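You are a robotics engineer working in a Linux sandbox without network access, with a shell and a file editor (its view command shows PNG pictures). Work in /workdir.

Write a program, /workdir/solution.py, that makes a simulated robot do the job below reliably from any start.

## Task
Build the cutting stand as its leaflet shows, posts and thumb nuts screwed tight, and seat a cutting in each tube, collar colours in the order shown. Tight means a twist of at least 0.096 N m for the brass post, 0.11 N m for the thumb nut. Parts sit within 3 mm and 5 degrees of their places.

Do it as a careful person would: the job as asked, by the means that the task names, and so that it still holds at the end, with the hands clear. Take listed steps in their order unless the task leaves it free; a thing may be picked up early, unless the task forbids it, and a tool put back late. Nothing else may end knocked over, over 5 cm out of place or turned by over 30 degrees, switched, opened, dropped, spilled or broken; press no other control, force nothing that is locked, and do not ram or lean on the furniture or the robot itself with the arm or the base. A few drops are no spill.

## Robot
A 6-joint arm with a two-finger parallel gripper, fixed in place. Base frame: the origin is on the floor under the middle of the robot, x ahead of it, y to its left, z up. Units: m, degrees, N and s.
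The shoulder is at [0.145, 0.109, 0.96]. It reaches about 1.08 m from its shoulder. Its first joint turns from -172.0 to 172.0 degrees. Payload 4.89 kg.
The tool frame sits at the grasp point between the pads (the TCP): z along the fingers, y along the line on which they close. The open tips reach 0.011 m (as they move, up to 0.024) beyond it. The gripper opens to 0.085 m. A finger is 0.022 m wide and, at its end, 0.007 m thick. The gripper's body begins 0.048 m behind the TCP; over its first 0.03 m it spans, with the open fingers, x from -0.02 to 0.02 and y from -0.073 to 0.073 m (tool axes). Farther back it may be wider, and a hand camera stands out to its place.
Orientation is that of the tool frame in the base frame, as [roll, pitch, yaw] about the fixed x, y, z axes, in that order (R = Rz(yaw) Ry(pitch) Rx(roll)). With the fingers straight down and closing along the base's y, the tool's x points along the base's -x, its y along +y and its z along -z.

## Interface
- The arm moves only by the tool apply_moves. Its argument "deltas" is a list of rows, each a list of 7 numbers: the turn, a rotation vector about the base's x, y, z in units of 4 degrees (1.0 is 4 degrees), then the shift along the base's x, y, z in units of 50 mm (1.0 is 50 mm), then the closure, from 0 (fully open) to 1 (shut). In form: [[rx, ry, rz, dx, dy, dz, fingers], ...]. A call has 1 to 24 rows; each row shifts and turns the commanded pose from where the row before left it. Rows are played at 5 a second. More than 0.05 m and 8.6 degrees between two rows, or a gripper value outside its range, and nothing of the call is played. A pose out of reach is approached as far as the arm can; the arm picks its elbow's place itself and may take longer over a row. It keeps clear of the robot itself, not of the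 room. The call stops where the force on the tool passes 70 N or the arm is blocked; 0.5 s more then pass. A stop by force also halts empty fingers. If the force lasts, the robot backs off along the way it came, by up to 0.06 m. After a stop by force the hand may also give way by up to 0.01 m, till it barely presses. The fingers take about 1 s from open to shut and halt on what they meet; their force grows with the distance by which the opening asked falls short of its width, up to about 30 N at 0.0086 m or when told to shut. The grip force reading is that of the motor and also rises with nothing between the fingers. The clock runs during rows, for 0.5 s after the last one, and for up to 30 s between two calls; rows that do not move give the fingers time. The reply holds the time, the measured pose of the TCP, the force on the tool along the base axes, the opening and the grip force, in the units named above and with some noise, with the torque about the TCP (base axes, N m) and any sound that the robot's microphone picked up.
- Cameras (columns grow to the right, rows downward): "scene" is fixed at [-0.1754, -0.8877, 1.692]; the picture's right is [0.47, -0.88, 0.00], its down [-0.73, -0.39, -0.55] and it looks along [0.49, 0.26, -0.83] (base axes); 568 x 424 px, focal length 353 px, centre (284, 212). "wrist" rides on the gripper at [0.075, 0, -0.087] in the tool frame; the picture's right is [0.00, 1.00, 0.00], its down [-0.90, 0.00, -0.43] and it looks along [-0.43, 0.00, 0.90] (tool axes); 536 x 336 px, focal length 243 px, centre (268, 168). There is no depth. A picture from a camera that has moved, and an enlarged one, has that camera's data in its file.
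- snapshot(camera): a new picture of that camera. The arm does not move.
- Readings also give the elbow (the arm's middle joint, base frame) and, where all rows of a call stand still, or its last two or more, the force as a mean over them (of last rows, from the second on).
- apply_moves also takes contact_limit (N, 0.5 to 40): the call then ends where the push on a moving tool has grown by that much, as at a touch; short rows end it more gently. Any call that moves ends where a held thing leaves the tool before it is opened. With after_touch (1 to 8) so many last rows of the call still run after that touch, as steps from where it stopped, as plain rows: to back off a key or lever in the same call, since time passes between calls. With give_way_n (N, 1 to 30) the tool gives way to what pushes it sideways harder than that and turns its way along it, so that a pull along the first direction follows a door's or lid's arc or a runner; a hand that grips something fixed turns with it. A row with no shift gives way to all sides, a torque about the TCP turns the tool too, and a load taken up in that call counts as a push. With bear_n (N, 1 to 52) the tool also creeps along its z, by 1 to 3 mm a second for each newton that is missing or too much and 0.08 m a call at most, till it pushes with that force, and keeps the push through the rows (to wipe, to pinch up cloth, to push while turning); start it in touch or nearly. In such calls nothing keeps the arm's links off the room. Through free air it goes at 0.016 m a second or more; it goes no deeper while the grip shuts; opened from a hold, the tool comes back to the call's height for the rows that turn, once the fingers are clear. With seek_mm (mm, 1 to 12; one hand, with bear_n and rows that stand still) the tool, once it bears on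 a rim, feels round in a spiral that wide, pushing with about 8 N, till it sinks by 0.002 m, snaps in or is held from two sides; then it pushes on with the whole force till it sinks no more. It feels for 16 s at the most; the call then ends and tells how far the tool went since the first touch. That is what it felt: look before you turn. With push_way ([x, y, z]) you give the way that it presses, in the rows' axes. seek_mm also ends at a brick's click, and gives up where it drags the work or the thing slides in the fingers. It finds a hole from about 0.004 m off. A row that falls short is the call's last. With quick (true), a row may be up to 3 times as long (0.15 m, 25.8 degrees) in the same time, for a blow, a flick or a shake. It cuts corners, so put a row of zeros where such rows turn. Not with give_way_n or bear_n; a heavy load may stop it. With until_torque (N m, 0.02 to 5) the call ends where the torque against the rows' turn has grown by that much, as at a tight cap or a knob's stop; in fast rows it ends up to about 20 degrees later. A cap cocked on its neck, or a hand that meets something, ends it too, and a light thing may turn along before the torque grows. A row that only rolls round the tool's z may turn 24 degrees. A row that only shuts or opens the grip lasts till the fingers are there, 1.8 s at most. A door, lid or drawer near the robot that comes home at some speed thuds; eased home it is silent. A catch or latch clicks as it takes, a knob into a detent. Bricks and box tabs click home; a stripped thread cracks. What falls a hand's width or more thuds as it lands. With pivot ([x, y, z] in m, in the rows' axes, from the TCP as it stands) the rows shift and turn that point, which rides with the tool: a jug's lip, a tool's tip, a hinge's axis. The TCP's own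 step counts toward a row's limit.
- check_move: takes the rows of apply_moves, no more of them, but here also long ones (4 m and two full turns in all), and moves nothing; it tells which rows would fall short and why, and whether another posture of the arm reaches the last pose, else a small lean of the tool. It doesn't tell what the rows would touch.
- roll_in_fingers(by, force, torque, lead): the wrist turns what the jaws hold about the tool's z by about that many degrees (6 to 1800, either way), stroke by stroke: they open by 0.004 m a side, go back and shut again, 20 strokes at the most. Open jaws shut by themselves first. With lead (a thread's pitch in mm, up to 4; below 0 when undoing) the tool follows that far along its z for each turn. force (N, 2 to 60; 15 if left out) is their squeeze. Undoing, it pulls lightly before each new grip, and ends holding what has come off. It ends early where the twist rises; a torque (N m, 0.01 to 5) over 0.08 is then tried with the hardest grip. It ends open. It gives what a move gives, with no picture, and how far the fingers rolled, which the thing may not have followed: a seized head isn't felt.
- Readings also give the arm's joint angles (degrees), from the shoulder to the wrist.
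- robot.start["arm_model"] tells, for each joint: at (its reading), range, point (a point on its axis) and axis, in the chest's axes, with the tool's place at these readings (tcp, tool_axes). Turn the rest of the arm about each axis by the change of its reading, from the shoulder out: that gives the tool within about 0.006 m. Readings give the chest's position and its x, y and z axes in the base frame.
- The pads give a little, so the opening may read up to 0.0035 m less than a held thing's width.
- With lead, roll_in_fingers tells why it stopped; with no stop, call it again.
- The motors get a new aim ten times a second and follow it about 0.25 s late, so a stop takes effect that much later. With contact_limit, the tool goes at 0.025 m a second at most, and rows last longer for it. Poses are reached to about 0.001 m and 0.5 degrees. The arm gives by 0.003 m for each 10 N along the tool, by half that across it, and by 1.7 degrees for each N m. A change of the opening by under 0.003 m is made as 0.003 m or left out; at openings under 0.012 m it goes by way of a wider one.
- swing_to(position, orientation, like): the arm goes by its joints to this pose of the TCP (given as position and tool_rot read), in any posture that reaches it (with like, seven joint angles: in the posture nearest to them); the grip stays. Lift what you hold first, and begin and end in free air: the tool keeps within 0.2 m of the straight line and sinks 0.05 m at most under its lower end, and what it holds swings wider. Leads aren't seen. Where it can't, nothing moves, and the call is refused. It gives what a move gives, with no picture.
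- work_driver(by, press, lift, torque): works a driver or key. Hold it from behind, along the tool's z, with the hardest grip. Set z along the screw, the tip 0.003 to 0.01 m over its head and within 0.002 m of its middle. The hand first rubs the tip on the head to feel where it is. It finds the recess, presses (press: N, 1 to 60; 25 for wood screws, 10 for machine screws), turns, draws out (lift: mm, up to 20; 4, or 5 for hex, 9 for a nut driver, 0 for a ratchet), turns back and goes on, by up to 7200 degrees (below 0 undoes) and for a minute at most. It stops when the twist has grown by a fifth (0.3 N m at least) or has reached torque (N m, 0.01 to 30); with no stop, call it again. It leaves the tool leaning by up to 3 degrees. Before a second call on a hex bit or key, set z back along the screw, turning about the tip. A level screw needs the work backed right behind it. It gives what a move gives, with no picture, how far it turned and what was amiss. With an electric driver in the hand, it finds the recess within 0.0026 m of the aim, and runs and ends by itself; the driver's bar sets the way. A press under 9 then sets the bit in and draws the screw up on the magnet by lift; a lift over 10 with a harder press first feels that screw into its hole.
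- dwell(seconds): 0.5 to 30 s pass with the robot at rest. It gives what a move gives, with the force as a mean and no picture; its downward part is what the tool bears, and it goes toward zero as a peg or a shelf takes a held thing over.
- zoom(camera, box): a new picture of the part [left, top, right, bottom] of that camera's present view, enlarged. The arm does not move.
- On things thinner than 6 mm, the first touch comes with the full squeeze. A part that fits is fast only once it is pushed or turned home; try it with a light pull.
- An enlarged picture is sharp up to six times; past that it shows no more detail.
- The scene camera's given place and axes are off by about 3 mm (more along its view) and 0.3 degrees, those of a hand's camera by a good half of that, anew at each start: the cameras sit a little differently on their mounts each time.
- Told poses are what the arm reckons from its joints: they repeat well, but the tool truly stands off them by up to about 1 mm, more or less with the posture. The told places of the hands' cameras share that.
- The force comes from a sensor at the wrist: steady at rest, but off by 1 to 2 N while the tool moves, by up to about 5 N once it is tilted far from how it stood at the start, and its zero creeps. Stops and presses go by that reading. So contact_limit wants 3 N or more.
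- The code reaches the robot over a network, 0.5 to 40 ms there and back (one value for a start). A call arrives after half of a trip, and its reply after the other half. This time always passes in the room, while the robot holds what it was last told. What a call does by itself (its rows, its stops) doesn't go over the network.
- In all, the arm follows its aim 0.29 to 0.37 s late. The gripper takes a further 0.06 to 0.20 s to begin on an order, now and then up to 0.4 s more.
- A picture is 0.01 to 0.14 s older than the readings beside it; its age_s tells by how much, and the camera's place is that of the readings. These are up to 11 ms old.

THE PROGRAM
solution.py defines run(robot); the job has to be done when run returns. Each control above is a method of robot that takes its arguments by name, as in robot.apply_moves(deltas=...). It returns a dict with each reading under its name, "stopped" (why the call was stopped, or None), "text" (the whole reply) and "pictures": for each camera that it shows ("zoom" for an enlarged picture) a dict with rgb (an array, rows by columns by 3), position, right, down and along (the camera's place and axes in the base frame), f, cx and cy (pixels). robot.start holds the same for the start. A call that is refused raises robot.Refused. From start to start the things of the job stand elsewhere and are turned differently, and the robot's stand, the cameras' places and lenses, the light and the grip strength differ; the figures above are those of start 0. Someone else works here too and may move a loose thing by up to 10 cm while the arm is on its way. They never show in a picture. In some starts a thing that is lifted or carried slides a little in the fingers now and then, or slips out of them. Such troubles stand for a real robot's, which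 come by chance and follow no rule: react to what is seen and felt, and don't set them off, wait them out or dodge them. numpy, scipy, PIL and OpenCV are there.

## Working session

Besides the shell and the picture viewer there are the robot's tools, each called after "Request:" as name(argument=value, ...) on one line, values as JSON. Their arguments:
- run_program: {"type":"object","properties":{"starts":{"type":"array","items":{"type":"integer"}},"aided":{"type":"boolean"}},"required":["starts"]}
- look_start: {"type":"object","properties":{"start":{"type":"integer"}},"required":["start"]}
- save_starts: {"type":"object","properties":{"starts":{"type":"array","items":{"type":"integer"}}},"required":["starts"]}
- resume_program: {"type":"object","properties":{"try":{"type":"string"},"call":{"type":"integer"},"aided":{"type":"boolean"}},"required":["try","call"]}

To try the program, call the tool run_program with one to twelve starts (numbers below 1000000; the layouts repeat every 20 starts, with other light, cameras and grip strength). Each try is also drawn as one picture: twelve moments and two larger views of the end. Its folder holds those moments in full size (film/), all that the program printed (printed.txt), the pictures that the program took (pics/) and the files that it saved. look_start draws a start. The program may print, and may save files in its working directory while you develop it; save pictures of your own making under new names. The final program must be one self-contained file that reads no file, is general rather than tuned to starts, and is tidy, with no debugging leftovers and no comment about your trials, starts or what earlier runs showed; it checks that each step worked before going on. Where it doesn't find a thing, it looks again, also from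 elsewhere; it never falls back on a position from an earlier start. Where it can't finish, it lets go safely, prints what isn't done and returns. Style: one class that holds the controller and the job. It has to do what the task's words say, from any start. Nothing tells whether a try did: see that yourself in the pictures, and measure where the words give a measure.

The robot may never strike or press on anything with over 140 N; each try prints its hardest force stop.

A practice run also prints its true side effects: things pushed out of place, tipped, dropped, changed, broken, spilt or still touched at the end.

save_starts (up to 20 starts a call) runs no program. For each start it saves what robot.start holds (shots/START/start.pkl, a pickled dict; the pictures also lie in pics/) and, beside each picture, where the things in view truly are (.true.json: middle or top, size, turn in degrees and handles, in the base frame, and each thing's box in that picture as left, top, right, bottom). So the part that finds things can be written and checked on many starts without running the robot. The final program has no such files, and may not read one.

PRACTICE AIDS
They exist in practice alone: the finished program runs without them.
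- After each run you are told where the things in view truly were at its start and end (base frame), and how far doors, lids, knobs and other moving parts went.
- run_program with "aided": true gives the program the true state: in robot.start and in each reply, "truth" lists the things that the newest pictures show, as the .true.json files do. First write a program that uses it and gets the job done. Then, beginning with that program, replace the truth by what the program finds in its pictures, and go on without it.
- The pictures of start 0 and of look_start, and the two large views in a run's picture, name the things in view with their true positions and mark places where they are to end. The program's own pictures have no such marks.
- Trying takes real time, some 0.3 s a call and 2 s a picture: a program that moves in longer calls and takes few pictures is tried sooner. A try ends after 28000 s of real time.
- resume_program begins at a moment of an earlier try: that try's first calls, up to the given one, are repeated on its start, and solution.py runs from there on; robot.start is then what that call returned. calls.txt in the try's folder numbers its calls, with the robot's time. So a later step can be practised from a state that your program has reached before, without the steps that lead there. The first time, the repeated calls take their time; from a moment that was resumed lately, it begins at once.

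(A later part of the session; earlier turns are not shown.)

```bash
cd /workdir && sed -n 380,760p job.py
```

```text
        raise Unfinished("the order of the collars could not be read from the leaflet")

    def seat(self, step):
        return Pose(self.base.at(step.x, 0, step.kind.seat), self.base.R)

    def parts(self):
        """The kinds and poses of the parts that are built in or still wait in their holders."""
        return self.waiting + [(step.kind, self.seat(step)) for step in self.built]

    def stand_shape(self, base, view):
        """The edges of the stand as built so far that the view would show, in the base's frame."""
        edges, boxes = [BASE.edges], []
        for kind, x, _ in self.built:
            top = {POSTS.name: arc(0.009, 0.07), RAILS.name: RAIL.edges, NUTS.name: arc(0.012, 0.016)}.get(kind.name)
            if top is not None:
                edges.append(top + (x, 0, kind.seat, 0, 0, 0))
            low, high = bounds(kind)
            low, high = (*low[:2], max(low[2], -0.012)), (*high[:2], 0.068 if kind is POSTS else high[2])
            boxes.append((Pose(base.at(x, 0, kind.seat), base.R), (low, high)))
        if self.held:
            boxes.append((view.carrier.times(self.held[1]), bounds(self.held[0])))
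        edges = np.vstack(edges)
        points = base.p + edges[:, :3] @ base.R.T
        shown = view.shows(points, view.project(points))
        for box in boxes:
            shown &= ~hidden(points, view.eye, box)
        return Shape(edges[shown], False)

    def across(self):
        """The headings from which the stand is seen best, the robot's own side first."""
        azimuth = self.azimuth(self.base.p)
        return [*sorted(self.base.yaw + np.array([90, -90]), key=lambda heading: abs(wrap(heading - azimuth))), azimuth]

    def fit_stand(self, view, guess):
        """The pose of the stand near the guess that suits the view best, and its rating."""
        shape = self.stand_shape(guess, view)
        if len(shape.edges) < 26:
            return 0.0, guess
        pose = fit([view], shape, guess, (0.003, 0.003, 0, 0, 0, 0.02))
        return rating([view], shape, pose), pose

    def measure_stand(self):
        """Take the stand's pose anew from a close look at each of its ends."""
        ends = []
        for x in STUDS:
            for view in self.look(self.base.at(0.8 * x, 0, 0.04), self.across(), 0.24, 14, 0.09):
                score, pose = self.fit_stand(view, self.base)
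                ends += [pose.at(x, 0, 0)] * (score > 0.6)
        if len(ends) == 2:
            self.base = Pose(np.mean(ends, 0), spin("z", bearing(ends[1] - ends[0])))
        self.note("measured", len(ends), self.base)

    def check_stand(self):
        """Look at the stand from its side, follow it if it has been moved, and return the view."""
        for attempt, aside in enumerate((0, 0, 0.11, -0.11, 0.11, -0.11)):
            for view in self.look(self.base.at(aside, 0, 0.04), np.roll(self.across(), -(attempt // 4)),
                                  0.34 if attempt else 0.28, 14, 1 if attempt else 0.12):
                guesses = [self.base]
                if attempt:
                    turns = [self.base.turned(yaw).R for yaw in range(-36, 37, 3)]
                    guesses += [pose for _, pose in find_turned([view], self.stand_shape(self.base, view), self.base.p,
                                                                0.13, 0.004, turns, (0.005, 0.005, 0, 0, 0, 0.03), 4)]
                score, pose = max((self.fit_stand(view, guess) for guess in guesses), key=lambda item: item[0])
                self.note("stand", score, pose)
                if score > 0.6:
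                    if max(np.linalg.norm(pose.at(x, 0, 0) - self.base.at(x, 0, 0)) for x in STUDS) > 0.0025:
                        self.base = pose
                        self.measure_stand()
                    return view
        raise Unfinished("the stand is no longer to be seen")

    def comfort(self, base):
        """The least margin of reach or of room that the upright hand has in screwing on this base."""
        hands = [Pose(base.at(x, 0, z), tool(heading)) for x in STUDS for z in (0.064, 0.135) for heading in range(0, 360, 30)]
        return min(min(self.posture(hand).reach, self.room(hand)) for hand in hands)

    def free_table(self, points):
        """Whether the survey shows bare table, or the base itself, at all these points."""
        for point in points:
            if not self.on_stand(point):
                seen = colours(self.survey_views, point[None]) / self.white
                if not len(seen) or np.median(seen.max(1)) > 0.4:
                    return False
        return True

    def bring_base_within_reach(self):
        """Slide the base by the least that lets the hand work upright over all of it."""
        if self.comfort(self.base) > 0:
            return
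        rim = np.r_[BASE.edges[80::3, :3] * (1.03, 1.15, 1)] - 0.021 * UP
        options = []
        for distance, way, turn in product(np.arange(0, 0.046, 0.015), range(-60, 61, 20), range(-24, 25, 4)):
            pose = Pose(self.base.p - distance * spin("z", self.azimuth(self.base.p) + way)[:, 0],
                        spin("z", turn) @ self.base.R)
            options.append((distance + abs(turn) / 600 - 10 * min(self.comfort(pose) - 0.004, 0), pose))
        goal = next((pose for _, pose in sorted(options, key=lambda item: item[0])
                     if self.free_table(pose.p + rim @ pose.R.T)), self.base)
        self.note("slide", self.comfort(self.base), self.comfort(goal), self.base, goal)
        self.check_stand()
        holds = [Pose(np.array([x, 0, 0.002]), tool(heading, lean)) for x in (0, -0.04, 0.04) for lean in (0, 15)
                 for heading in (0, 180)]
        for hold in holds:
            start = self.base.times(hold)
            if all(self.feasible(hand) for hand in (start, start.raised(0.03), goal.times(hold))):
                self.fingers = 0.0
                self.travel(start.raised(0.03))
                self.settle(start.raised(0.025))
                if not self.feel(start.p[2]) and self.grip(0) > 0.07:
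                    self.play([goal.times(hold)])
                    self.base = self.hand.times(hold.inverse())
                    self.base = Pose(np.r_[self.base.p[:2], goal.p[2]], spin("z", self.base.yaw))
                self.grip(0.085)
                self.shift(0.03 * UP)
                break
        self.check_stand()

    # Taking a part

    def amid_things(self, points, margin=0.1):
        """Whether the points lie between the stand, the leaflet's foot and where the parts wait, or near by."""
        corners = [self.base.at(x, 0, 0) for x in STUDS] + [self.leaflet.p] + [pose.p for _, pose in self.homes]
        faces = ConvexHull(np.array(corners)[:, :2]).equations
        return (points[..., :2] @ faces[:, :2].T + faces[:, 2]).max(-1) < margin

    def candidates(self, kind, colour):
        """Where the last survey shows such parts, the nearest first."""
        key = kind.name, colour
        if key not in self.stock:
            centre = np.r_[self.middle[:2], self.base.p[2] + kind.rest]
            found = [item for item in self.search(self.survey_views, kind, centre, 0.55, colour, 0.003)
                     if not self.on_stand(item[1].p)]
            if kind is TUBES:
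                found.sort(key=lambda item: not self.amid_things(item[1].p))
            self.note("stock", key, [(round(score, 2), pose.p) for score, pose in found])
            wanted = 1 if colour else sum(step.kind is kind and step not in self.built for step in self.steps)
            self.stock[key] = sorted((pose for _, pose in found[:wanted]),
                                     key=lambda pose: np.linalg.norm(pose.p - self.root))
            self.stock[key] += [pose for _, pose in found[wanted:wanted + 2]]
        return self.stock[key]

    def find_row(self):
        """The way that the row of cuttings runs, away from the robot; their leaves stand across it."""
        for _ in range(3):
            places = np.array([pose.p for colour in COLLARS for pose in self.candidates(CUTTINGS, colour)[:1]])
            for a, b in permutations(places, 2):
                way = unit(b - a)
                if way @ (a - self.root) > 0 and np.sum(np.abs(np.cross(places - a, way)[:, 2]) < 0.006) > 3:
                    inline = places[np.abs(np.cross(places - a, way)[:, 2]) < 0.006]
                    line = np.linalg.svd(inline - inline.mean(0))[2][0]
                    self.row = bearing(line * np.sign(line @ way))
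                    return
            self.survey()
        raise Unfinished("the row of cuttings was not found")

    def take_stock(self):
        """Note where all the parts wait."""
        self.find_row()
        for (kind, colour), count in Counter((step.kind, step.colour) for step in self.steps[::-1]).items():
            self.homes += [(kind, pose.turned(self.row * (kind is not RAILS))) for pose in self.candidates(kind, colour)[:count]]
        self.waiting, self.first_views = list(self.homes), self.survey_views

    def grasps(self, step, pose):
        """The poses in which the hand can take the part and also put it in its place, the plainest first."""
        kind, azimuth = step.kind, self.azimuth(pose.p)
        if kind is RAILS:
            ways = [(pose.yaw + flip, sign * lean, x) for lean in range(0, 36, 5)
                    for x in (0, -0.025, 0.025, -0.05, 0.05) for flip, sign in product((180, 0), (1, -1))]
        elif kind is CUTTINGS:
            ways = [(pose.yaw + flip, sign * lean, 0) for lean in range(0, 16, 3)
                    for flip, sign in product((90, -90), (1, -1))]
        else:
            ways = [(azimuth + (0, 60, -60)[self.misses % 3], 0, 0)]
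            ways += [(azimuth + flip, lean * sign, 0) for lean in range(0, 31, 4) for flip, sign in ((0, 1), (150, -1))]
        for heading, lean, x in ways:
            turn = tool(heading, lean)
            tips = pose.at(x, 0, kind.tips + 0.011 * abs(turn[2, 0]))
            hand = Pose(tips - 0.024 * turn[:, 2], turn)
            if (self.feasible(hand) and self.feasible(hand.raised(max(kind.lift, kind.high - kind.tips + 0.012)))
                    and self.placings(step, hand.inverse().times(pose))):
                yield hand

    def refine(self, views, kind, pose):
        """The pose close to this one that suits all the views best, and its rating in the last of them."""
        if kind is RAILS:
            pose = fit(views, RAIL, pose, (0.003, 0.003, 0, 0, 0, 0.02))
        else:
            pose = Pose(next((found.p for _, found in find_upright(views, kind.shape, pose.p, 0.008, 1, 0.001)), pose.p),
                        pose.R)
        return rating(views[-1:], kind.shape, pose), pose

    def close_up(self, kind, pose):
        return self.picture(pose.at(0, 0, kind.high / 2), 0.17 if kind is RAILS else 0.052)

    def take(self, step, guess):
        """Look closely at the part, close the fingers on it and lift it; tells whether they hold it."""
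        kind, azimuth = step.kind, self.azimuth(guess.p)
        self.fingers = closure(kind.width + (0.012 if kind is CUTTINGS else 0.02))
        if kind is CUTTINGS:
            guess = Pose(guess.p, spin("z", self.base.yaw if self.on_stand(guess.p) else self.row))
        headings = guess.yaw + np.array([0, 180, 90, -90]) if kind is CUTTINGS else (azimuth + 50, azimuth)
        views = self.look(guess.p + kind.high / 2 * UP, headings, 0.22, 22, 0.17 if kind is RAILS else 0.06)
        found = self.search(views, kind, guess.p, 0.2 if kind is RAILS else 0.026, step.colour) if views else []
        self.note("close", kind, *(found[0] if found else ()))
        if not found or found[0][0] < kind.sure:
            return False
        seen = found[0][1] if kind is RAILS else Pose(found[0][1].p, guess.R)
        hand, drop = next(self.grasps(step, seen), None), kind.high - kind.tips + 0.01
        if hand is None or not self.travel(hand.raised(drop), 2):
            return False
        score, pose = self.refine(views + [self.close_up(kind, seen)], kind, seen)
        self.note("over", kind, score, pose)
        if score < kind.sure - 0.08 or not self.seize(kind, pose, pose.times(seen.inverse().times(hand)), drop):
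            return False
        self.shift(kind.lift * UP, rest=2)
        self.check_hold()
        return True

    def seize(self, kind, pose, hand, drop):
        """Come down by drop to this pose of the hand and close on the part; tells whether the fingers hold it."""
        self.settle(hand.raised(drop))
        if self.feel(hand.p[2]):
            hand = self.hand.raised(0.001) if self.hand.p[2] < hand.p[2] + 0.004 + 0.005 * (kind is RAILS) else None
        if hand is not None:
            self.settle(hand)
            inside = self.hand.inverse().times(pose)
            width = self.grip(SQUEEZE if kind is CUTTINGS else 0)
            self.note("grip", kind, width, self.reply["finger_force"], self.reply["ft_force"])
            if self.reply["finger_force"] > 3 if kind is CUTTINGS else abs(width - kind.width) < 0.003:
                off_centre = inside.at(0, 0, kind.tips)[1]
                self.held, self.source = (kind, Pose(inside.p - (0, off_centre, 0), inside.R)), pose
                self.waiting = [item for item in self.waiting if np.linalg.norm(item[1].p - pose.p) > 0.02]
                return True
            self.grip(kind.width + 0.012)
        self.note("missed", kind, self.hand.p, self.reply["ft_force"], self.reply["torque"])
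        self.misses += 1
        self.shift(drop * UP)
        return False

    def shows_leaves(self, view, pose):
        stem = np.array([pose.at(0, 0, z) + y * self.hand.R[:, 1] for y in (-0.003, 0, 0.003)
                         for z in np.linspace(0.03, 0.05, 12)])
        tints = np.vstack([tint(colours([view], stem), self.white), np.ones((1, 3))]).astype(np.float32)
        hue, strength, _ = cv2.cvtColor(tints[None], cv2.COLOR_RGB2HSV)[0].T
        return np.mean((strength > 0.3) & (np.abs(hue - 32) > 26)) > 0.33

    def check_hold(self):
        """Make sure that the part is still in the fingers, and follow it if it has slid or tilted in them."""
        kind, inside = self.held
        pose = self.hand.times(inside)
        loose = kind is CUTTINGS and self.reply["finger_force"] < 2.5
        view = self.picture(pose.at(0, 0, kind.high / 2), 0.17 if kind is RAILS else max(kind.high / 2, 0.028) * (1 + loose))
        if self.reply["grip_width"] < 0.003 or loose and not self.shows_leaves(view, pose):
            self.note("lost", kind, self.reply["grip_width"])
            self.held = None
            raise Slipped
        shape = SQUEEZED_COLLAR if kind is CUTTINGS and not loose else kind.shape
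        axis, across = pose.R[:, 2], self.hand.R[:, int(abs(inside.R[1, 2]) < 0.5)]
        pads = Pose(pose.at(0, 0, kind.tips + 0.006), np.c_[np.cross(across, axis), across, axis])
        shape = Shape(shape.edges - (0, 0, kind.tips + 0.006, 0, 0, 0), shape.round)
        slides, guesses = np.arange(-0.003, 0.04 if loose else kind.slide, 0.0007), []
        for tilt in range(-12, 13, 3) if kind is RAILS else (0,):
            turn = pads.R @ spin("y", tilt)
            places = pads.p - slides[:, None] * turn[:, 2]
            guesses.append(Pose(places[likeness([view], shape, places, turn, 0.0005).argmax()], turn))
        same = rating([view], shape, fit([view], shape, pads, (0.0005, 0.0005, 0.0005, 0, 0, 0), (0.0015, 0.0007)))
        score, moved = ranked([view], shape, [fit([view], shape, guess, (0.0003, 0.0005, 0.002, 0, 0.03 * (kind is RAILS), 0))
                                              for _, guess in ranked([view], shape, guesses)[:3]])[0]
        change = pads.inverse().times(moved)
        adopt = score > max(same + 0.12, 0.5) and (abs(change.p[2]) > 0.002 or abs(change.R[0, 2]) > 0.025)
        self.note("held", kind, same, score, change.p * 1000, float(np.degrees(change.R[0, 2])), "ADOPT" if adopt else "-", pose)
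        if adopt:
            pose = moved.times(pads.inverse().times(pose))
            self.held = kind, self.hand.inverse().times(pose)

    def fetch(self, step):
        for attempt in range(4):
            stock = self.candidates(step.kind, step.colour)
            while stock:
                if self.take(step, stock.pop(0)):
                    return
            if attempt and self.rescue(step, self.survey_views, self.middle, 0.55):
                return
            self.survey()
        raise Unfinished(f"the {title(step)} could not be picked up")

    def let_go(self, kind):
        self.held = None
        self.grip(kind.width + (0.008 if kind is CUTTINGS else 0.014))
        self.shift(-(kind.high - kind.tips + 0.015) * self.hand.R[:, 2], rest=2)

    # Getting a fallen part back

    def look_round(self, point, distance, half):
        headings = self.azimuth(point) + np.array([90, 0, -90, 180, 45, -45])
        return self.look(point, headings, distance, 20, half, 4)

    def without_parts(self, view):
        """A copy of the view that does not show the known parts, nor what lies behind them."""
        view = copy(view)
        for kind, pose in self.parts():
            rim = (np.array(list(product(*zip(*bounds(kind))))) if kind is RAILS else
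                   np.vstack([arc(kind.width / 2 + 0.002, z)[:, :3] for z in (0, 2 * kind.middle)]))
            rim = pose.p + rim @ pose.R.T
            view.hide(rim, view.eye[2] - rim[:, 2].max())
        return view

    def coloured_places(self, step, views, centre, radius):
        """The places around the centre where the views show the part's colour anew and no known part stands."""
        wanted = TINTS[step.colour or ("glass" if step.kind is TUBES else "brass")]
        grid = np.array([floor_grid(np.r_[centre[:2], TABLE + z], radius, 0.004) for z in np.arange(0.009, 0.135, 0.006)])
        now, before = (patchiness(pictures, self.white, wanted, grid) for pictures in (views, self.first_views))
        best = np.argsort(-now)[:60000]
        places = grid.reshape(-1, 3)[best]
        places = places[np.argsort(1.5 * before[best].clip(0) * ~self.vacated(places) - now[best])]
        sheet = (places - self.leaflet.p) @ self.leaflet.R
        free = (np.abs(sheet[:, 0]) > 0.21) | (sheet[:, 2] > 0.006)
        return places[free & self.amid_things(places, 0.25)][:1000 + int(8000 * radius)]

    def occupied(self, points):
        return distances(points, [(pose, (kind.width / 2, kind.width / 2, kind.high))
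                                  for kind, pose in self.parts() if kind is not RAILS]) < 0.006

    def vacated(self, points):
        return distances(points, [(pose, (0.025, 0.025, kind.high)) for kind, pose in self.homes
                                  if kind is not RAILS and not self.occupied(pose.p[None])]) < 0

    def has_fallen(self, views, step, pose, score):
        """Whether this sighting is no known part, has the part's colour and was not there at first."""
        kind, middle = step.kind, Pose(pose.at(0, 0, step.kind.middle), pose.R)
        before = rating(self.first_views, *((kind.fallen, middle) if pose.tilt > 1 else (kind.shape, pose)))
        return ((before < 0.55 * score or self.vacated(middle.p[None])) and not self.occupied(middle.p[None])
                and self.has_colour(views, kind, pose, step.colour))

    def sightings(self, step, views, centre, radius):
        """Where the views may show the step's part, at any height and tilt, with ratings, the best first."""
        kind = step.kind
        if kind is RAILS:
            guesses = [pose for z in (0.012, 0.03, 0.05, 0.075, 0.104)
                       for _, pose in find_slabs(views, RAIL, np.r_[centre[:2], TABLE + z], radius + 0.15, 1)]
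            return ranked(views, RAIL, [fit(views, RAIL, guess, (0.005, 0.005, 0.01, 0.05, 0.1, 0.03),
                                            (0.012, 0.008, 0.005, 0.003, 0.0015, 0.0008)) for guess in guesses])
        views = [self.without_parts(view) for view in views]
        places = self.coloured_places(step, views, centre, radius)
        if kind is POSTS:
            places = np.vstack([places, places[places[:, 2] > TABLE + 0.06] - kind.middle * UP])
        standing = Shape(kind.shape.edges - (0, 0, kind.middle, 0, 0, 0), True)
        found = find_tumbled(views, standing, kind.fallen, places, (0, 20, 45, 73, 90, 107, 135, 179), 2 + int(16 * radius))
        found = [(score, Pose(pose.at(0, 0, -kind.middle), pose.R)) for score, pose in found]
        return [(score, pose) for score, pose in found if self.has_fallen(views, step, pose, score)]

    def right_way_round(self, kind, pose, views):
        """The pose of a nut or a lying tube, turned end for end if its foot is seen at the other end."""
        ends = [pose, pose.flipped(kind.middle)]
        if kind is NUTS:
            marks = [rating(views, NECK, end) + 0.15 * end.R[2, 2] for end in ends]
        elif kind is TUBES and pose.tilt > 45:
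            way = bearing(pose.R[:, 2])
            views = [view for flip in (0, 180)
                     for view in self.look(pose.at(0, 0, kind.middle), way + flip + np.array([0, 30, -30]), 0.22, 42, 0.065)]
            disc = np.vstack([arc(radius, 0.001)[:, :3] for radius in (0.002, 0.005, 0.008)])
            seen = [np.vstack([colours(views, end.p + disc @ end.R.T), self.white]) for end in ends]
            marks = [np.mean(tint(colour, self.white) @ (-1, 1, 0)) for colour in seen]
        else:
            return pose
        self.note("ends", kind, marks)
        return ends[np.argmax(marks)]

    def examine(self, step, guess):
        """The pose of the step's part from close looks near the guess, or None if it is not there."""
        kind = step.kind
        centre = guess.at(0, 0, kind.middle)
        self.fingers = 0.0
        views = self.look_round(centre, 0.22, 0.19 if kind is RAILS else 0.03 + 0.45 * (kind.high - kind.low))
        found = self.sightings(step, views, centre, 0.04) if len(views) > 1 else []
        self.note("examined", kind, *(found[0] if found else ()))
        if found and found[0][0] > kind.sure - 0.07 * (kind is TUBES):
            return self.right_way_round(kind, found[0][1], views)
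        return None

    def holds(self, kind, pose, spots, leans):
        """The poses in which the hand can close on the fallen part at these spots of its length, each with
```

```bash
cd /workdir && sed -n 760,1106p job.py
```

```text
        """The poses in which the hand can close on the fallen part at these spots of its length, each with
        the part's pose turned about its length so that its y is the line on which the fingers close."""
        upended, opening = pose.tilt > 160, kind.width + 0.012
        floor = max(lowest(kind.fallen, pose.at(0, 0, kind.middle), pose.R), TABLE)
        banks = (0, 12, -12, 22, -22) if abs(pose.tilt - 90) < 25 and kind is not POSTS else (0,)
        headings = range(0, 360, 30) if upended else [bearing(pose.R[:, 2])]
        for bank, lean, spot, heading, flip in product(banks, leans, spots, headings, (0, 180)):
            level = spin("z", heading) @ spin("y", 180 if upended else pose.tilt)
            part, point = Pose(pose.p, level @ spin("z", bank)), pose.at(0, 0, spot)
            turn = part.R @ level.T @ tool(heading, lean) @ spin("z", flip)
            hand = Pose(point - turn @ (0.011 * np.clip(-2 * turn[2, 0], -1, 1), 0, 0.024), turn)
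            tips = min(hand.at(x, y * (opening / 2 + 0.007), 0.024)[2] for x in (-0.011, 0.011) for y in (-1, 1))
            depth = min(tips - floor - 0.0015, 0.01)
            hand = Pose(hand.p + depth * part.R @ level.T @ -UP / np.cos(np.radians(bank)), turn)
            if depth > 0.002 and self.open_to(hand, opening):
                yield hand, part

    def pinches(self, pose):
        """The holds on a lying cutting by the two faces of its collar, just above the stem."""
        for bank, side in product(sorted(range(-36, 37, 6), key=abs) if abs(pose.tilt - 90) < 30 else (), (1, -1)):
            part = Pose(pose.p, spin("ZYZ", [bearing(pose.R[:, 2]), pose.tilt, bank]))
            hand = part.times(Pose(np.array([-0.0295, 0, 0.002]), np.array([[0, 0, 1], [side, 0, 0], [0, side, 0]])))
            if self.open_to(hand, 0.03):
                yield hand, part

    def open_to(self, hand, opening):
        """Whether the hand can come straight down to this pose with its fingers this far open."""
        return (self.feasible(hand) and self.feasible(hand.raised(0.08))
                and all(self.clearance(hand.raised(z), opening) > 0 for z in (0, 0.03, 0.06)))

    def final_holds(self, step, pose):
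        """The holds on the fallen part with which it can be set upright in its place."""
        if step.kind is RAILS:
            part = Pose(pose.p, spin("ZY", [pose.yaw, -np.degrees(np.arcsin(pose.R[2, 0]))]))
            return ((hand, part) for hand in self.grasps(step, part) if self.clearance(hand.raised(0.008), 0.056) > 0)
        leans = sorted((0, -15, -30, -38, -45, -52), key=lambda lean: max(-lean, abs(pose.tilt + lean)))
        return ((hand, part) for hand, part in self.holds(step.kind, pose, [step.kind.tips + 0.01], leans)
                if self.placings(step, hand.inverse().times(part)))

    def beds(self, step):
        """Poses on the bare table, amid the job's things, from which the lying part can be set upright."""
        kind = step.kind
        outskirts = np.array(list(product([0], (-0.022, 0, 0.022), np.arange(kind.low - 0.015, kind.high + 0.02, 0.012))))
        spots = floor_grid(np.r_[self.base.p[:2], TABLE + kind.width / 2], 0.24, 0.02).reshape(-1, 3)
        for spot in sorted(spots[self.amid_things(spots, 0.02)], key=lambda spot: np.linalg.norm(spot - self.base.p)):
            for heading in range(0, 360, 20):
                turn = spin("z", heading) @ spin("y", 90)
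                pose = Pose(spot - kind.middle * turn[:, 2], turn)
                ground = pose.p + outskirts @ turn.T - kind.width / 2 * UP
                if (not any(map(self.on_stand, ground)) and self.free_table(ground[::2])
                        and next(self.final_holds(step, pose), None)):
                    yield pose
                    break

    def pick_up(self, kind, hand, part):
        """Take the fallen part with this hold and lift it clear; tells whether the fingers hold it."""
        self.fingers = closure(0.03 if abs(hand.R[:, 1] @ part.R[:, 2]) > 0.9 else kind.width + 0.012)
        if not (self.travel(hand.raised(0.15)) and not self.feel(hand.p[2] + 0.04) and self.seize(kind, part, hand, 0.04)):
            return False
        if self.feel(hand.p[2] + 0.1, 8):
            self.feel(hand.p[2])
            self.let_go(kind)
        return bool(self.held)

    def moves_to_beds(self, step, pose):
        """Holds on the fallen part, each with a bed in which it can then be laid."""
        kind = step.kind
        spots = [kind.middle] + [kind.middle * share for share in (1.6, 0.4) if kind in (POSTS, TUBES)]
        holds = list(islice(self.holds(kind, pose, spots, (0, -15, 15, -30, 30, -45, 45)), 60))
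        holds += self.pinches(pose) if kind is CUTTINGS else []
        beds = list(islice(self.beds(step), 12 if holds else 0))
        for hand, part in holds:
            for bed in beds:
                laying = bed.times(part.inverse().times(hand))
                if laying.tilt > 130 and self.feasible(laying) and self.clearance(laying.raised(0.008), kind.width + 0.014) > 0:
                    yield hand, part, bed
                    break

    def move_to_bed(self, kind, hand, part, bed):
        """Take the fallen part with this hold and lay it down in the bed; tells whether that was done."""
        self.note("bed", kind, bed.p, bearing(bed.R[:, 2]), 180 - hand.tilt)
        if not self.pick_up(kind, hand, part):
            return False
        laying = bed.times(self.held[1].inverse())
        self.travel(laying.raised(0.15))
        self.feel(laying.p[2] + 0.01)
        self.feel(laying.p[2] - 0.005, 3, 0.0015)
        self.let_go(kind)
        return True

    def retrieve(self, step, pose):
        """Take the fallen part near this pose so that it can go into its place; tells whether it is held."""
        kind, failed = step.kind, 0
        for _ in range(6):
            pose = self.examine(step, pose)
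            if pose is None:
                break
            holds = list(islice(self.final_holds(step, pose), 3))
            if kind is not RAILS and pose.tilt < 14:
                self.take(step, Pose(pose.p, np.eye(3)))
            elif holds and (failed < 2 or kind is RAILS):
                self.note("final hold", kind, 180 - holds[failed % len(holds)][0].tilt)
                self.pick_up(kind, *holds[failed % len(holds)])
            elif kind is RAILS or not (moves := list(islice(self.moves_to_beds(step, pose), 3))):
                break
            elif self.move_to_bed(kind, *moves[failed % len(moves)]):
                pose, failed = moves[failed % len(moves)][2], -1
            if self.held:
                return True
            failed += 1
        return False

    def rescue(self, step, views, centre, radius):
        """Look for the step's part, however it lies, and take it; tells whether it is held."""
        found = self.sightings(step, views, centre, radius)
        self.note("sighted", [(round(score, 2), pose.p.round(3), round(pose.tilt)) for score, pose in found])
        guesses = []
        for score, pose in sorted(found, key=lambda item: -item[0] - 0.15 * self.amid_things(item[1].p)):
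            if score > 0.28 and all(np.linalg.norm(pose.at(0, 0, step.kind.middle) - other.at(0, 0, step.kind.middle)) > 0.03
                                    for other in guesses):
                guesses.append(pose)
        return any(self.retrieve(step, pose) for pose in guesses[:4])

    # Putting a part in its place

    def placings(self, step, inside, slack=0.0):
        """The poses of the hand that have a part held like this in its seat, the best first."""
        kind, own = step.kind, bearing(inside.R.T[:, 1]) - 90
        yaws = {RAILS: (0, 180), TUBES: (0, 180, 90, -90), CUTTINGS: (90, -90)}.get(kind, (90, -90, 0, 180))
        steep = inside.tilt < 143 and kind is not RAILS
        if steep:
            yaws = [side + aside for aside in (0, 15, -15, 30, -30, 45, -45) for side in (90, -90)] * (inside.tilt > 124)
        hands = [self.seat(step).turned(yaw - own).times(inside.inverse()) for yaw in yaws]
        hands = [hand for hand in hands if all(self.feasible(hand.raised(z), slack) for z in (0, kind.entry + 0.022))]
        if steep:
            return [hand for hand in hands if self.clearance(hand) > -slack]
        return sorted(hands[:2], key=lambda hand: abs(self.posture(hand).roll + 70 * bool(kind.thread)))

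    def over_seat(self, step):
        for hand in self.placings(step, self.held[1], 0.005):
            return hand
        raise Unfinished(f"the place of the {title(step)} is out of reach")

    def start_thread(self):
        """Turn the held post or nut while pressing it on; tells whether it then withstands a light pull."""
        start = self.hand
        turns = [start.swung(start.times(self.held[1]).p, -8 * k) for k in range(1, 21)]
        turns = list(takewhile(lambda hand: self.feasible(hand) and (hand.tilt > 143 or self.clearance(hand) > 0), turns))
        self.play([start] * 3 + turns, bear_n=5, give_way_n=1, push_way=[0, 0, -1])
        height = self.hand.p[2]
        self.feel(height + 0.006, 6, 0.001)
        self.note("started", self.hand.p[2] - height, self.reply["ft_force"], self.reply["joint angles"][-1])
        if self.hand.p[2] < height + 0.002:
            return True
        self.play([hand.raised(0.004) for hand in turns[::-1] + [start]])
        return False

    def insert(self, step):
        """Bring the held part over its place and lower it in; tells whether it went in and bears there."""
        kind = step.kind
        self.check_stand()
        self.check_hold()
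        if not self.travel(self.over_seat(step).raised(kind.entry + 0.022), 2):
            return False
        self.check_hold()
        hand = self.over_seat(step)
        down = hand.p[2] + kind.thread
        self.settle(hand.raised(kind.entry + 0.008))
        for attempt in range(4):
            if attempt < 2:
                touched = (self.hand.p[2] > down + 0.016 and self.feel(down + 0.012, 5 + 4 * attempt)
                           or self.feel(down - 0.009, 4 + 4 * attempt, 0.002))
            else:
                self.play([], 3, bear_n=8, seek_mm=2 * attempt, push_way=[0, 0, -1])
            self.note("lowered", kind, attempt, self.hand.p - hand.p, self.reply["ft_force"], bool(touched))
            height = self.hand.p[2] - down
            if kind is CUTTINGS and self.reply["finger_force"] < 2.5 and height < 0.02:
                return True
            if not touched or height < (-0.0028 if kind.thread else -0.007):
                break
            if height < (0.0055 if attempt else 0.0018) and (not kind.thread or self.start_thread()):
                return True
        self.shift((hand.p[2] + kind.entry + 0.02 - self.hand.p[2]) * UP)
        self.measure_stand()
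        return False

    def is_tight(self):
        """Twist the gripped post or nut a little further; tells whether it resists as it must."""
        twists = []
        for _ in range(14):
            self.play([Pose(self.hand.p, spin("z", -0.6) @ self.hand.R)], 2)
            twists.append(self.reply["torque"][2])
            if twists[-1] > TIGHT:
                break
        self.note("twist", twists)
        return twists[-1] > TIGHT

    def screw(self, step):
        """Turn the post or nut that sits on its thread down till it is tight."""
        kind, seat = step.kind, self.seat(step)
        hand = Pose(seat.raised(kind.tips + 0.024 + kind.thread).p, tool(bearing(self.hand.R[:, 1]) - 90))
        gripped, self.held = self.held, None
        if not gripped or self.hand.R[2, 2] > -0.9995 or abs(self.hand.p[2] - hand.p[2]) > 0.0025:
            if gripped:
                self.let_go(kind)
            self.fingers = closure(kind.width + 0.014)
            over = hand.raised(kind.high - kind.tips + 0.008)
            if np.linalg.norm(over.p - self.hand.p) > 0.06:
                self.travel(over)
            self.settle(over)
            self.feel(hand.p[2])
        for _ in range(7):
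            stopped = self.call("roll_in_fingers", by=1440, force=15, torque=0.2, lead=1.0)
            self.note("rolled", kind, self.reply["fingers rolled"], bool(stopped), self.hand.p - seat.p)
            if stopped and abs(self.grip(0) - kind.width) > 0.003:
                raise Slipped
            if stopped and self.is_tight():
                return
        raise Unfinished(f"the {title(step)} does not come tight")

    def offset(self, step, views):
        """How far from its seat the views show the step's part, or None if they do not show it there."""
        kind, seat = step.kind, self.seat(step)
        pose = fit(views, kind.shape, seat, (0.002, 0.002, 0, 0, 0, 0.02 * (kind is RAILS)), (0.002, 0.001, 0.0005))
        score = rating(views, kind.shape, pose) * self.has_colour(views, kind, pose, step.colour)
        if kind is not RAILS:
            score, pose = max([(score, pose)] + [(other - 0.06, place) for other, place in
                                                 self.search(views, kind, seat.p, 0.008, step.colour, 0.001)],
                              key=lambda item: item[0])
        self.note("placed", kind, score, pose, (pose.p - seat.p) * 1000)
        return np.linalg.norm(pose.p - seat.p) if score > 0.38 else None

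    def inspect(self, step):
        """Look at the step's seat from several sides; the least offset seen, or None for an empty seat."""
        offsets = []
        self.check_stand()
        for heading, slant in product(self.across()[:2], (48, 24)):
            views = self.look(self.seat(step).at(0, 0, step.kind.middle + 0.02 * (step.kind is TUBES)),
                              heading + np.array([45, -45, 20, -20]), 0.22, slant, 0.17 if step.kind is RAILS else 0.055, 2)
            offset = self.offset(step, views) if views else None
            if offset is not None:
                offsets.append(offset)
                if offset < IN_PLACE:
                    break
        return min(offsets, default=None)

    def finish(self, step):
        """Fasten and release the part that has gone into its seat; tells whether it sits as it should."""
        if step.kind.thread:
            self.screw(step)
        self.let_go(step.kind)
        offset = self.offset(step, [self.close_up(step.kind, self.seat(step))])
        if offset is None or offset > IN_PLACE:
            offset = self.inspect(step)
        if offset is not None and offset < IN_PLACE:
            return True
        if step.kind.thread:
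            raise Unfinished(f"the {title(step)} is tight but not seen in its place")
        if offset is not None:
            self.take(step, self.seat(step))
        return False

    def recover(self, step):
        """After a slip: go on with the part if it is still held, else look where it may have come down.

        Tells whether it has dropped into its seat.
        """
        if self.held:
            self.play([], 3)
            self.check_hold()
            return False
        self.fingers = closure(step.kind.width + 0.02)
        point = np.r_[self.hand.p[:2], TABLE + 0.03]
        over_seat, over_source = (np.linalg.norm((point - pose.p)[:2]) < 0.04 for pose in (self.seat(step), self.source))
        if over_seat and self.inspect(step) is not None:
            return True
        if not (over_source and self.source.tilt < 1 and self.take(step, self.source)
                or self.rescue(step, self.look_round(point, 0.36, 0.21), point, 0.25)):
            self.survey()
        return False

    def mount_part(self, step):
        slipped = False
        for _ in range(14):
            try:
                seated = slipped and self.recover(step)
                slipped = False
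                if not seated and not self.held:
                    self.fetch(step)
                if (seated or self.insert(step)) and self.finish(step):
                    self.built.append(step)
                    return
            except Slipped:
                self.note("SLIPPED", step.kind, self.hand.p)
                slipped = True
        raise Unfinished(f"the {title(step)} does not go into its place")

    # The job

    def build(self):
        self.play([self.eased(self.hand)])
        self.find_base()
        self.find_front()
        order = self.read_order()
        for kind, places in ((POSTS, STUDS), (RAILS, (0.0,)), (NUTS, STUDS), (TUBES, WELLS)):
            self.steps += [Step(kind, x, None) for x in places]
        cuttings = [Step(CUTTINGS, x, colour) for x, colour in zip(WELLS, order)]
        self.steps += cuttings
        self.take_stock()
        self.bring_base_within_reach()
        for step in self.steps:
            self.mount_part(step)
        view = self.check_stand()
        for step in cuttings:
            offset = self.offset(step, [view])
            if offset is None or offset > IN_PLACE:
                offset = self.inspect(step)
            if offset is None or offset > IN_PLACE:
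                self.built.remove(step)
                self.stock[CUTTINGS.name, step.colour] = [self.seat(step)]
                self.mount_part(step)

    def withdraw(self):
        """Put a held part back where it came from, and take the hand clear."""
        try:
            if self.held:
                kind, inside = self.held
                self.travel(self.source.times(inside.inverse()).raised(kind.lift + 0.01))
                self.feel(self.hand.p[2] - kind.lift - 0.02)
                self.let_go(kind)
        except (Slipped, Unfinished):
            self.held = None
        self.grip(self.reply["grip_width"] + 0.012)
        self.play([self.eased(Pose(np.r_[self.hand.p[:2], z], self.hand.R)) for z in (CLEAR + 0.03, CLEAR + 0.1)
                   if z > self.hand.p[2]])

    def work(self):
        try:
            self.build()
            print("The stand is built and the five cuttings are seated.")
        except (Unfinished, Slipped, self.robot.Refused) as trouble:
            left = [title(step) for step in self.steps if step not in self.built]
            print(f"Not finished: {trouble}. Not done: {', '.join(left) if self.steps else 'everything'}.")
        self.withdraw()

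    def note(self, *items):
        pass
```

```bash
cd /workdir && cat hooks.py x2.py x3.py res.sh lg.sh ev.sh u1.py; ls runs | tail -30
```

```text
import sys, pickle, traceback, time
np.set_printoptions(precision=4, suppress=True, linewidth=200)
NAMES = {"post": ("post", 0.0455), "thumb nut": ("nut", 0.008), "rail": ("rail", -0.006), "tube": ("glass", 0.0525), "cutting": ("cutting", -0.007)}


class Dev(StandBuilder):
    def __init__(self, robot):
        self.n = 0; self.truth = []; self.log = open("log.txt", "w", buffering=1); self.views = []; self.states = {}
        super().__init__(robot)

    def call(self, control, **a):
        self.n += 1
        robot, me = self.robot, self
        class Spy:
            def __getattr__(s, name):
                def f(**a):
                    r = getattr(robot, name)(**a)
                    if r.get("pictures"): me.truth = r.get("truth") or []
                    odd = {k: str(r[k])[:70] for k in ("stopped", "heard", "the tool went since the first touch") if r.get(k)}
                    if "contact_limit" in a and "left" not in odd.get("stopped", "") or name == "roll_in_fingers": odd.pop("stopped", None)
                    if odd or "reach" in r["text"]: print("   !", me.n, name, odd, "REACH" if "reach" in r["text"] else "", r.get("position"), r.get("ft_force"), r.get("grip_width"), file=me.log)
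                    return r
                return f
        self.robot = Spy()
        try:
            return super().call(control, **a)
        finally:
            self.robot = robot

    def picture(self, point, half):
        v = super().picture(point, half); v.n = self.n
        self.views.append(dict(n=self.n, pic=self.reply["pictures"]["zoom"], hand=tuple(self.hand), w=self.reply["grip_width"], truth=self.truth, mount=tuple(self.mount),
                               held=self.held and (self.held[0].name, tuple(self.held[1])), base=self.base and tuple(self.base), white=self.white, built=[(s.kind.name, s.x, s.colour) for s in self.built]))
        return v

    def mount_part(self, step):
        self.save()
        super().mount_part(step)

    def recover(self, step):
        self.save(step)
        return super().recover(step)

    def save(self, step=None):
        P = lambda p: p and tuple(p); S = lambda s: (s.kind.name, s.x, s.colour)
        self.states[self.n] = dict(base=P(self.base), leaflet=P(self.leaflet), mount=P(self.mount), source=P(self.source), white=self.white, middle=self.middle, row=self.row, root=self.root, lens=self.lens, fingers=self.fingers,
            steps=[S(s) for s in self.steps], built=[S(s) for s in self.built], homes=[(k.name, P(p)) for k, p in self.homes], waiting=[(k.name, P(p)) for k, p in self.waiting], surveys=self.surveys,
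            stock={k: [P(p) for p in v] for k, v in self.stock.items()}, held=self.held and (self.held[0].name, P(self.held[1])), slipped=step and S(step), survey=[v.n for v in self.survey_views], first=[v.n for v in self.first_views], reply={k: v for k, v in self.reply.items() if k not in ("pictures", "truth")})
        print(self.n, "STATE", len(self.built), "slipped" if step else "", file=self.log)

    def note(self, *items):
        out = []; kind = next((i for i in items if isinstance(i, Kind)), None)
        for i in items:
            if isinstance(i, Kind): out.append(i.name)
            elif isinstance(i, Pose):
                out.append(f"{i.p} yaw {i.yaw:.1f} tilt {i.tilt:.1f}" + (f" way {bearing(i.R[:, 2]):.0f}" if i.tilt > 14 else ""))
                name, h = NAMES[kind.name] if kind else ("base", -0.005)
                ts = [t for t in self.truth if name in t["name"]]
                if ts and items[0] not in ("leaflet", "slide"):
                    c = i.at(0, 0, h); t = min(ts, key=lambda t: np.linalg.norm(c - t["centre"]))
                    e = (c - t['centre']) * 1000
                    if items[0] == "held": e = e @ self.hand.R
                    out.append(f"ERR {e.round(1)} tyaw {t['yaw']} ttilt {t['tilt']}")
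                    if items[0] == "held": out.append(f"w {self.reply['grip_width']}")
            elif isinstance(i, float): out.append(f"{i:.3f}")
            elif isinstance(i, np.ndarray) and np.abs(i).max() > 0.3 and items[0] in ("held", "placed", "base"): out.append(str(i.round(1)))
            else: out.append(str(i))
        print(self.n, self.reply["time"], *out, file=self.log)


KINDS = {k.name: k for k in (POSTS, NUTS, RAILS, TUBES, CUTTINGS)}


def restore(cls, robot, folder, n):
    st = pickle.load(open(f"/workdir/runs/{folder}/states.pkl", "rb"))[n]
    E = {e["n"]: e for e in pickle.load(open(f"/workdir/runs/{folder}/views.pkl", "rb"))}
    b = cls.__new__(cls); P = lambda p: p and Pose(*p); S = lambda s: Step(KINDS[s[0]], *s[1:])
    b.n = n; b.truth = []; b.log = open("log.txt", "w", buffering=1) if robot else sys.stdout; b.states = {}; b.robot = robot; b.reply = dict(st["reply"]); b.misses = 0
    for k in ("base", "leaflet", "mount", "source"): setattr(b, k, P(st[k]))
    for k in ("white", "middle", "row", "root", "lens", "fingers", "surveys"): setattr(b, k, st[k])
    b.steps, b.built = [S(s) for s in st["steps"]], [S(s) for s in st["built"]]
    b.homes, b.waiting = ([(KINDS[k], P(p)) for k, p in st[key]] for key in ("homes", "waiting"))
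    b.stock = {k: [P(p) for p in v] for k, v in st["stock"].items()}; b.held = st["held"] and (KINDS[st["held"][0]], P(st["held"][1]))
    b.views = [E[k] for k in st["survey"]]; b.survey_views = [View(e["pic"], Pose(*e["hand"]), b.mount, e["w"]) for e in b.views]
    for v, e in zip(b.survey_views, b.views): v.n = e["n"]
    b.first_views = []
    for k in st.get("first", list(E)[:6]):
        e = E[k]; v = View(e["pic"], Pose(*e["hand"]), b.mount, e["w"]); v.n = k; b.first_views.append(v); b.views.append(e)
    b.slipped = st["slipped"] and S(st["slipped"])
    return b


def go(b, job=None):
    try:
        (job or b.work)()
        print(b.n, "calls", b.reply["time"], "s", round(time.process_time()), "cpu")
    except Exception as e:
        traceback.print_exc(file=b.log); print("CRASH", repr(e), len(b.built), b.n)
    b.call("snapshot", camera="scene"); print("TRUTH", [(t["name"], t.get("centre"), t.get("yaw"), t.get("tilt")) for t in b.truth], file=b.log)
    pickle.dump(b.views, open("views.pkl", "wb")); pickle.dump(b.states, open("states.pkl", "wb"))


def run(robot):
    go(Dev(robot))


class Clumsy(Dev):
    """Dev only: lets parts go on the way, to exercise the rescue."""
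    plan = {}
    def insert(self, step):
        i = self.steps.index(step)
        f = self.plan.pop(i, None)
        if f == "off":
            kind, inside = self.held
            a = self.rng.uniform(0, 6.28)
            self.base = Pose(self.base.p + 0.0021 * np.array([np.cos(a), np.sin(a), 0]), self.base.R)
            self.check_stand, keep = (lambda: None), self.base
            try:
                return super().insert(step)
            finally:
                del self.check_stand
                if self.base is keep: self.base = Pose(self.base.p - 0.0021 * np.array([np.cos(a), np.sin(a), 0]), self.base.R)
        if f is not None:
            way = (self.seat(step).p - self.hand.p) * [1, 1, 0]
            self.travel(self.eased(Pose(np.r_[(self.hand.p + f * way - 0.05 * unit(way))[:2], self.cruise(self.hand.R)], self.hand.R)))
            held, self.held, shut = self.held, None, self.fingers
            self.fingers = closure(step.kind.width + 0.012)
            self.play([self.eased(Pose(self.hand.p + 0.08 * unit(way), self.hand.R))], 5, stride=0.03); self.fingers = shut; self.play([], 10)
            self.held = held
            self.note("DROPPED", step.kind, f, self.hand.p)
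            raise Slipped
        return super().insert(step)


def run(robot):
    b = Clumsy(robot)
    b.rng = rng = np.random.default_rng(int(abs(robot.start["position"][0]) * 1e4) + SEED)
    b.plan = {int(rng.choice(group)): float(rng.uniform(0.3, 0.95)) for group in GROUPS}
    for i in range(10, 15):
        b.plan.setdefault(i, "off")
    go(b)


def run(robot):
    b = restore(Dev, robot, FOLDER, N)
    b.reply.update({k: v for k, v in robot.start.items() if k != "pictures"})
    def job():
        try:
            if b.slipped:
                try:
                    if b.recover(b.slipped) and b.finish(b.slipped): b.built.append(b.slipped)
                except Slipped:
                    b.note("SLIPPED again"); b.recover(b.slipped); b.recover(b.slipped)
            for step in [s for s in b.steps if s not in b.built][:MORE]:
                b.mount_part(step)
            print("built", len(b.built))
        finally:
            b.withdraw()
    go(b, job)
#!/bin/bash
(cat vis.py job.py hooks.py x3.py; echo "FOLDER, N, MORE = '$1', $2, ${3:-1}") > solution.py
#!/bin/bash
# usage: lg.sh folder [from-pattern] [max lines] [width]
sed -n "/${2:-DROPPED}/,\$p" runs/$1/log.txt | grep -v -E "TRUTH|stock|rolled|twist" | sed -E 's/array\(//g; s/\]\)/]/g; s/np.float64//g; s/  +/ /g; s/^([0-9]+) [0-9]+\.[0-9] /\1 /' | cut -c1-${4:-200} | head -${3:-40}
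#!/bin/bash
# odd events of a batch
for d in runs/$1_start*; do echo "== ${d#runs/}"; grep -E "SLIPPED|lost|missed|ADOPT|sighted|examined|measured|bed|final hold|slide|lowered .* [123] \[|!|Trace" $d/log.txt | sed -E 's/array\(//g; s/\]\)/]/g; s/np.float64//g; s/  +/ /g; s/^([0-9]+) [0-9]+\.[0-9] /\1 /' | cut -c1-${2:-150} | head -${3:-12}; done
exec(open('vis.py').read()+open('job.py').read()+open('hooks.py').read())
from geo import grid as montage
class load:
    def __init__(s, folder):
        E = pickle.load(open(f'runs/{folder}/views.pkl','rb')); s.m = Pose(*E[-1]['mount']); s.E = {e['n']: e for e in E}; s.white = E[-1].get('white'); s.ns = list(s.E)
    def __getitem__(s, n):
        e = s.E[n]; v = View(e['pic'], Pose(*e['hand']), s.m, e['w']); v.truth = e['truth']; v.n = n; return v
    def values(s):
        return (s[n] for n in s.E)
def draw(v,shape=None,poses=(),scale=1,col=(0,255,0)):
    im=cv2.resize(v.rgb.copy(),None,fx=scale,fy=scale,interpolation=cv2.INTER_CUBIC)
    for q in poses:
        s=shape
        if not isinstance(q,Pose): s,q=q
        for u in v.project(outline(s,*q,v.eye)[0]):
            if np.all(np.abs(u)<5000):cv2.circle(im,tuple(int(a) for a in ((u+0.5)*scale-0.5)*16),12,col,-1,cv2.LINE_AA,4)
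    return im
022_start100
022_start101
022_start102
022_start104
022_start106
022_start107
022_start109
022_start111
022_start114
022_start115
022_start85
022_start99
023_start83
023_start88
024_start83
024_start88
024_start96
025_start120
025_start121
025_start122
025_start123
025_start124
025_start125
025_start126
025_start127
025_start128
025_start129
025_start130
025_start131
026_start126
```

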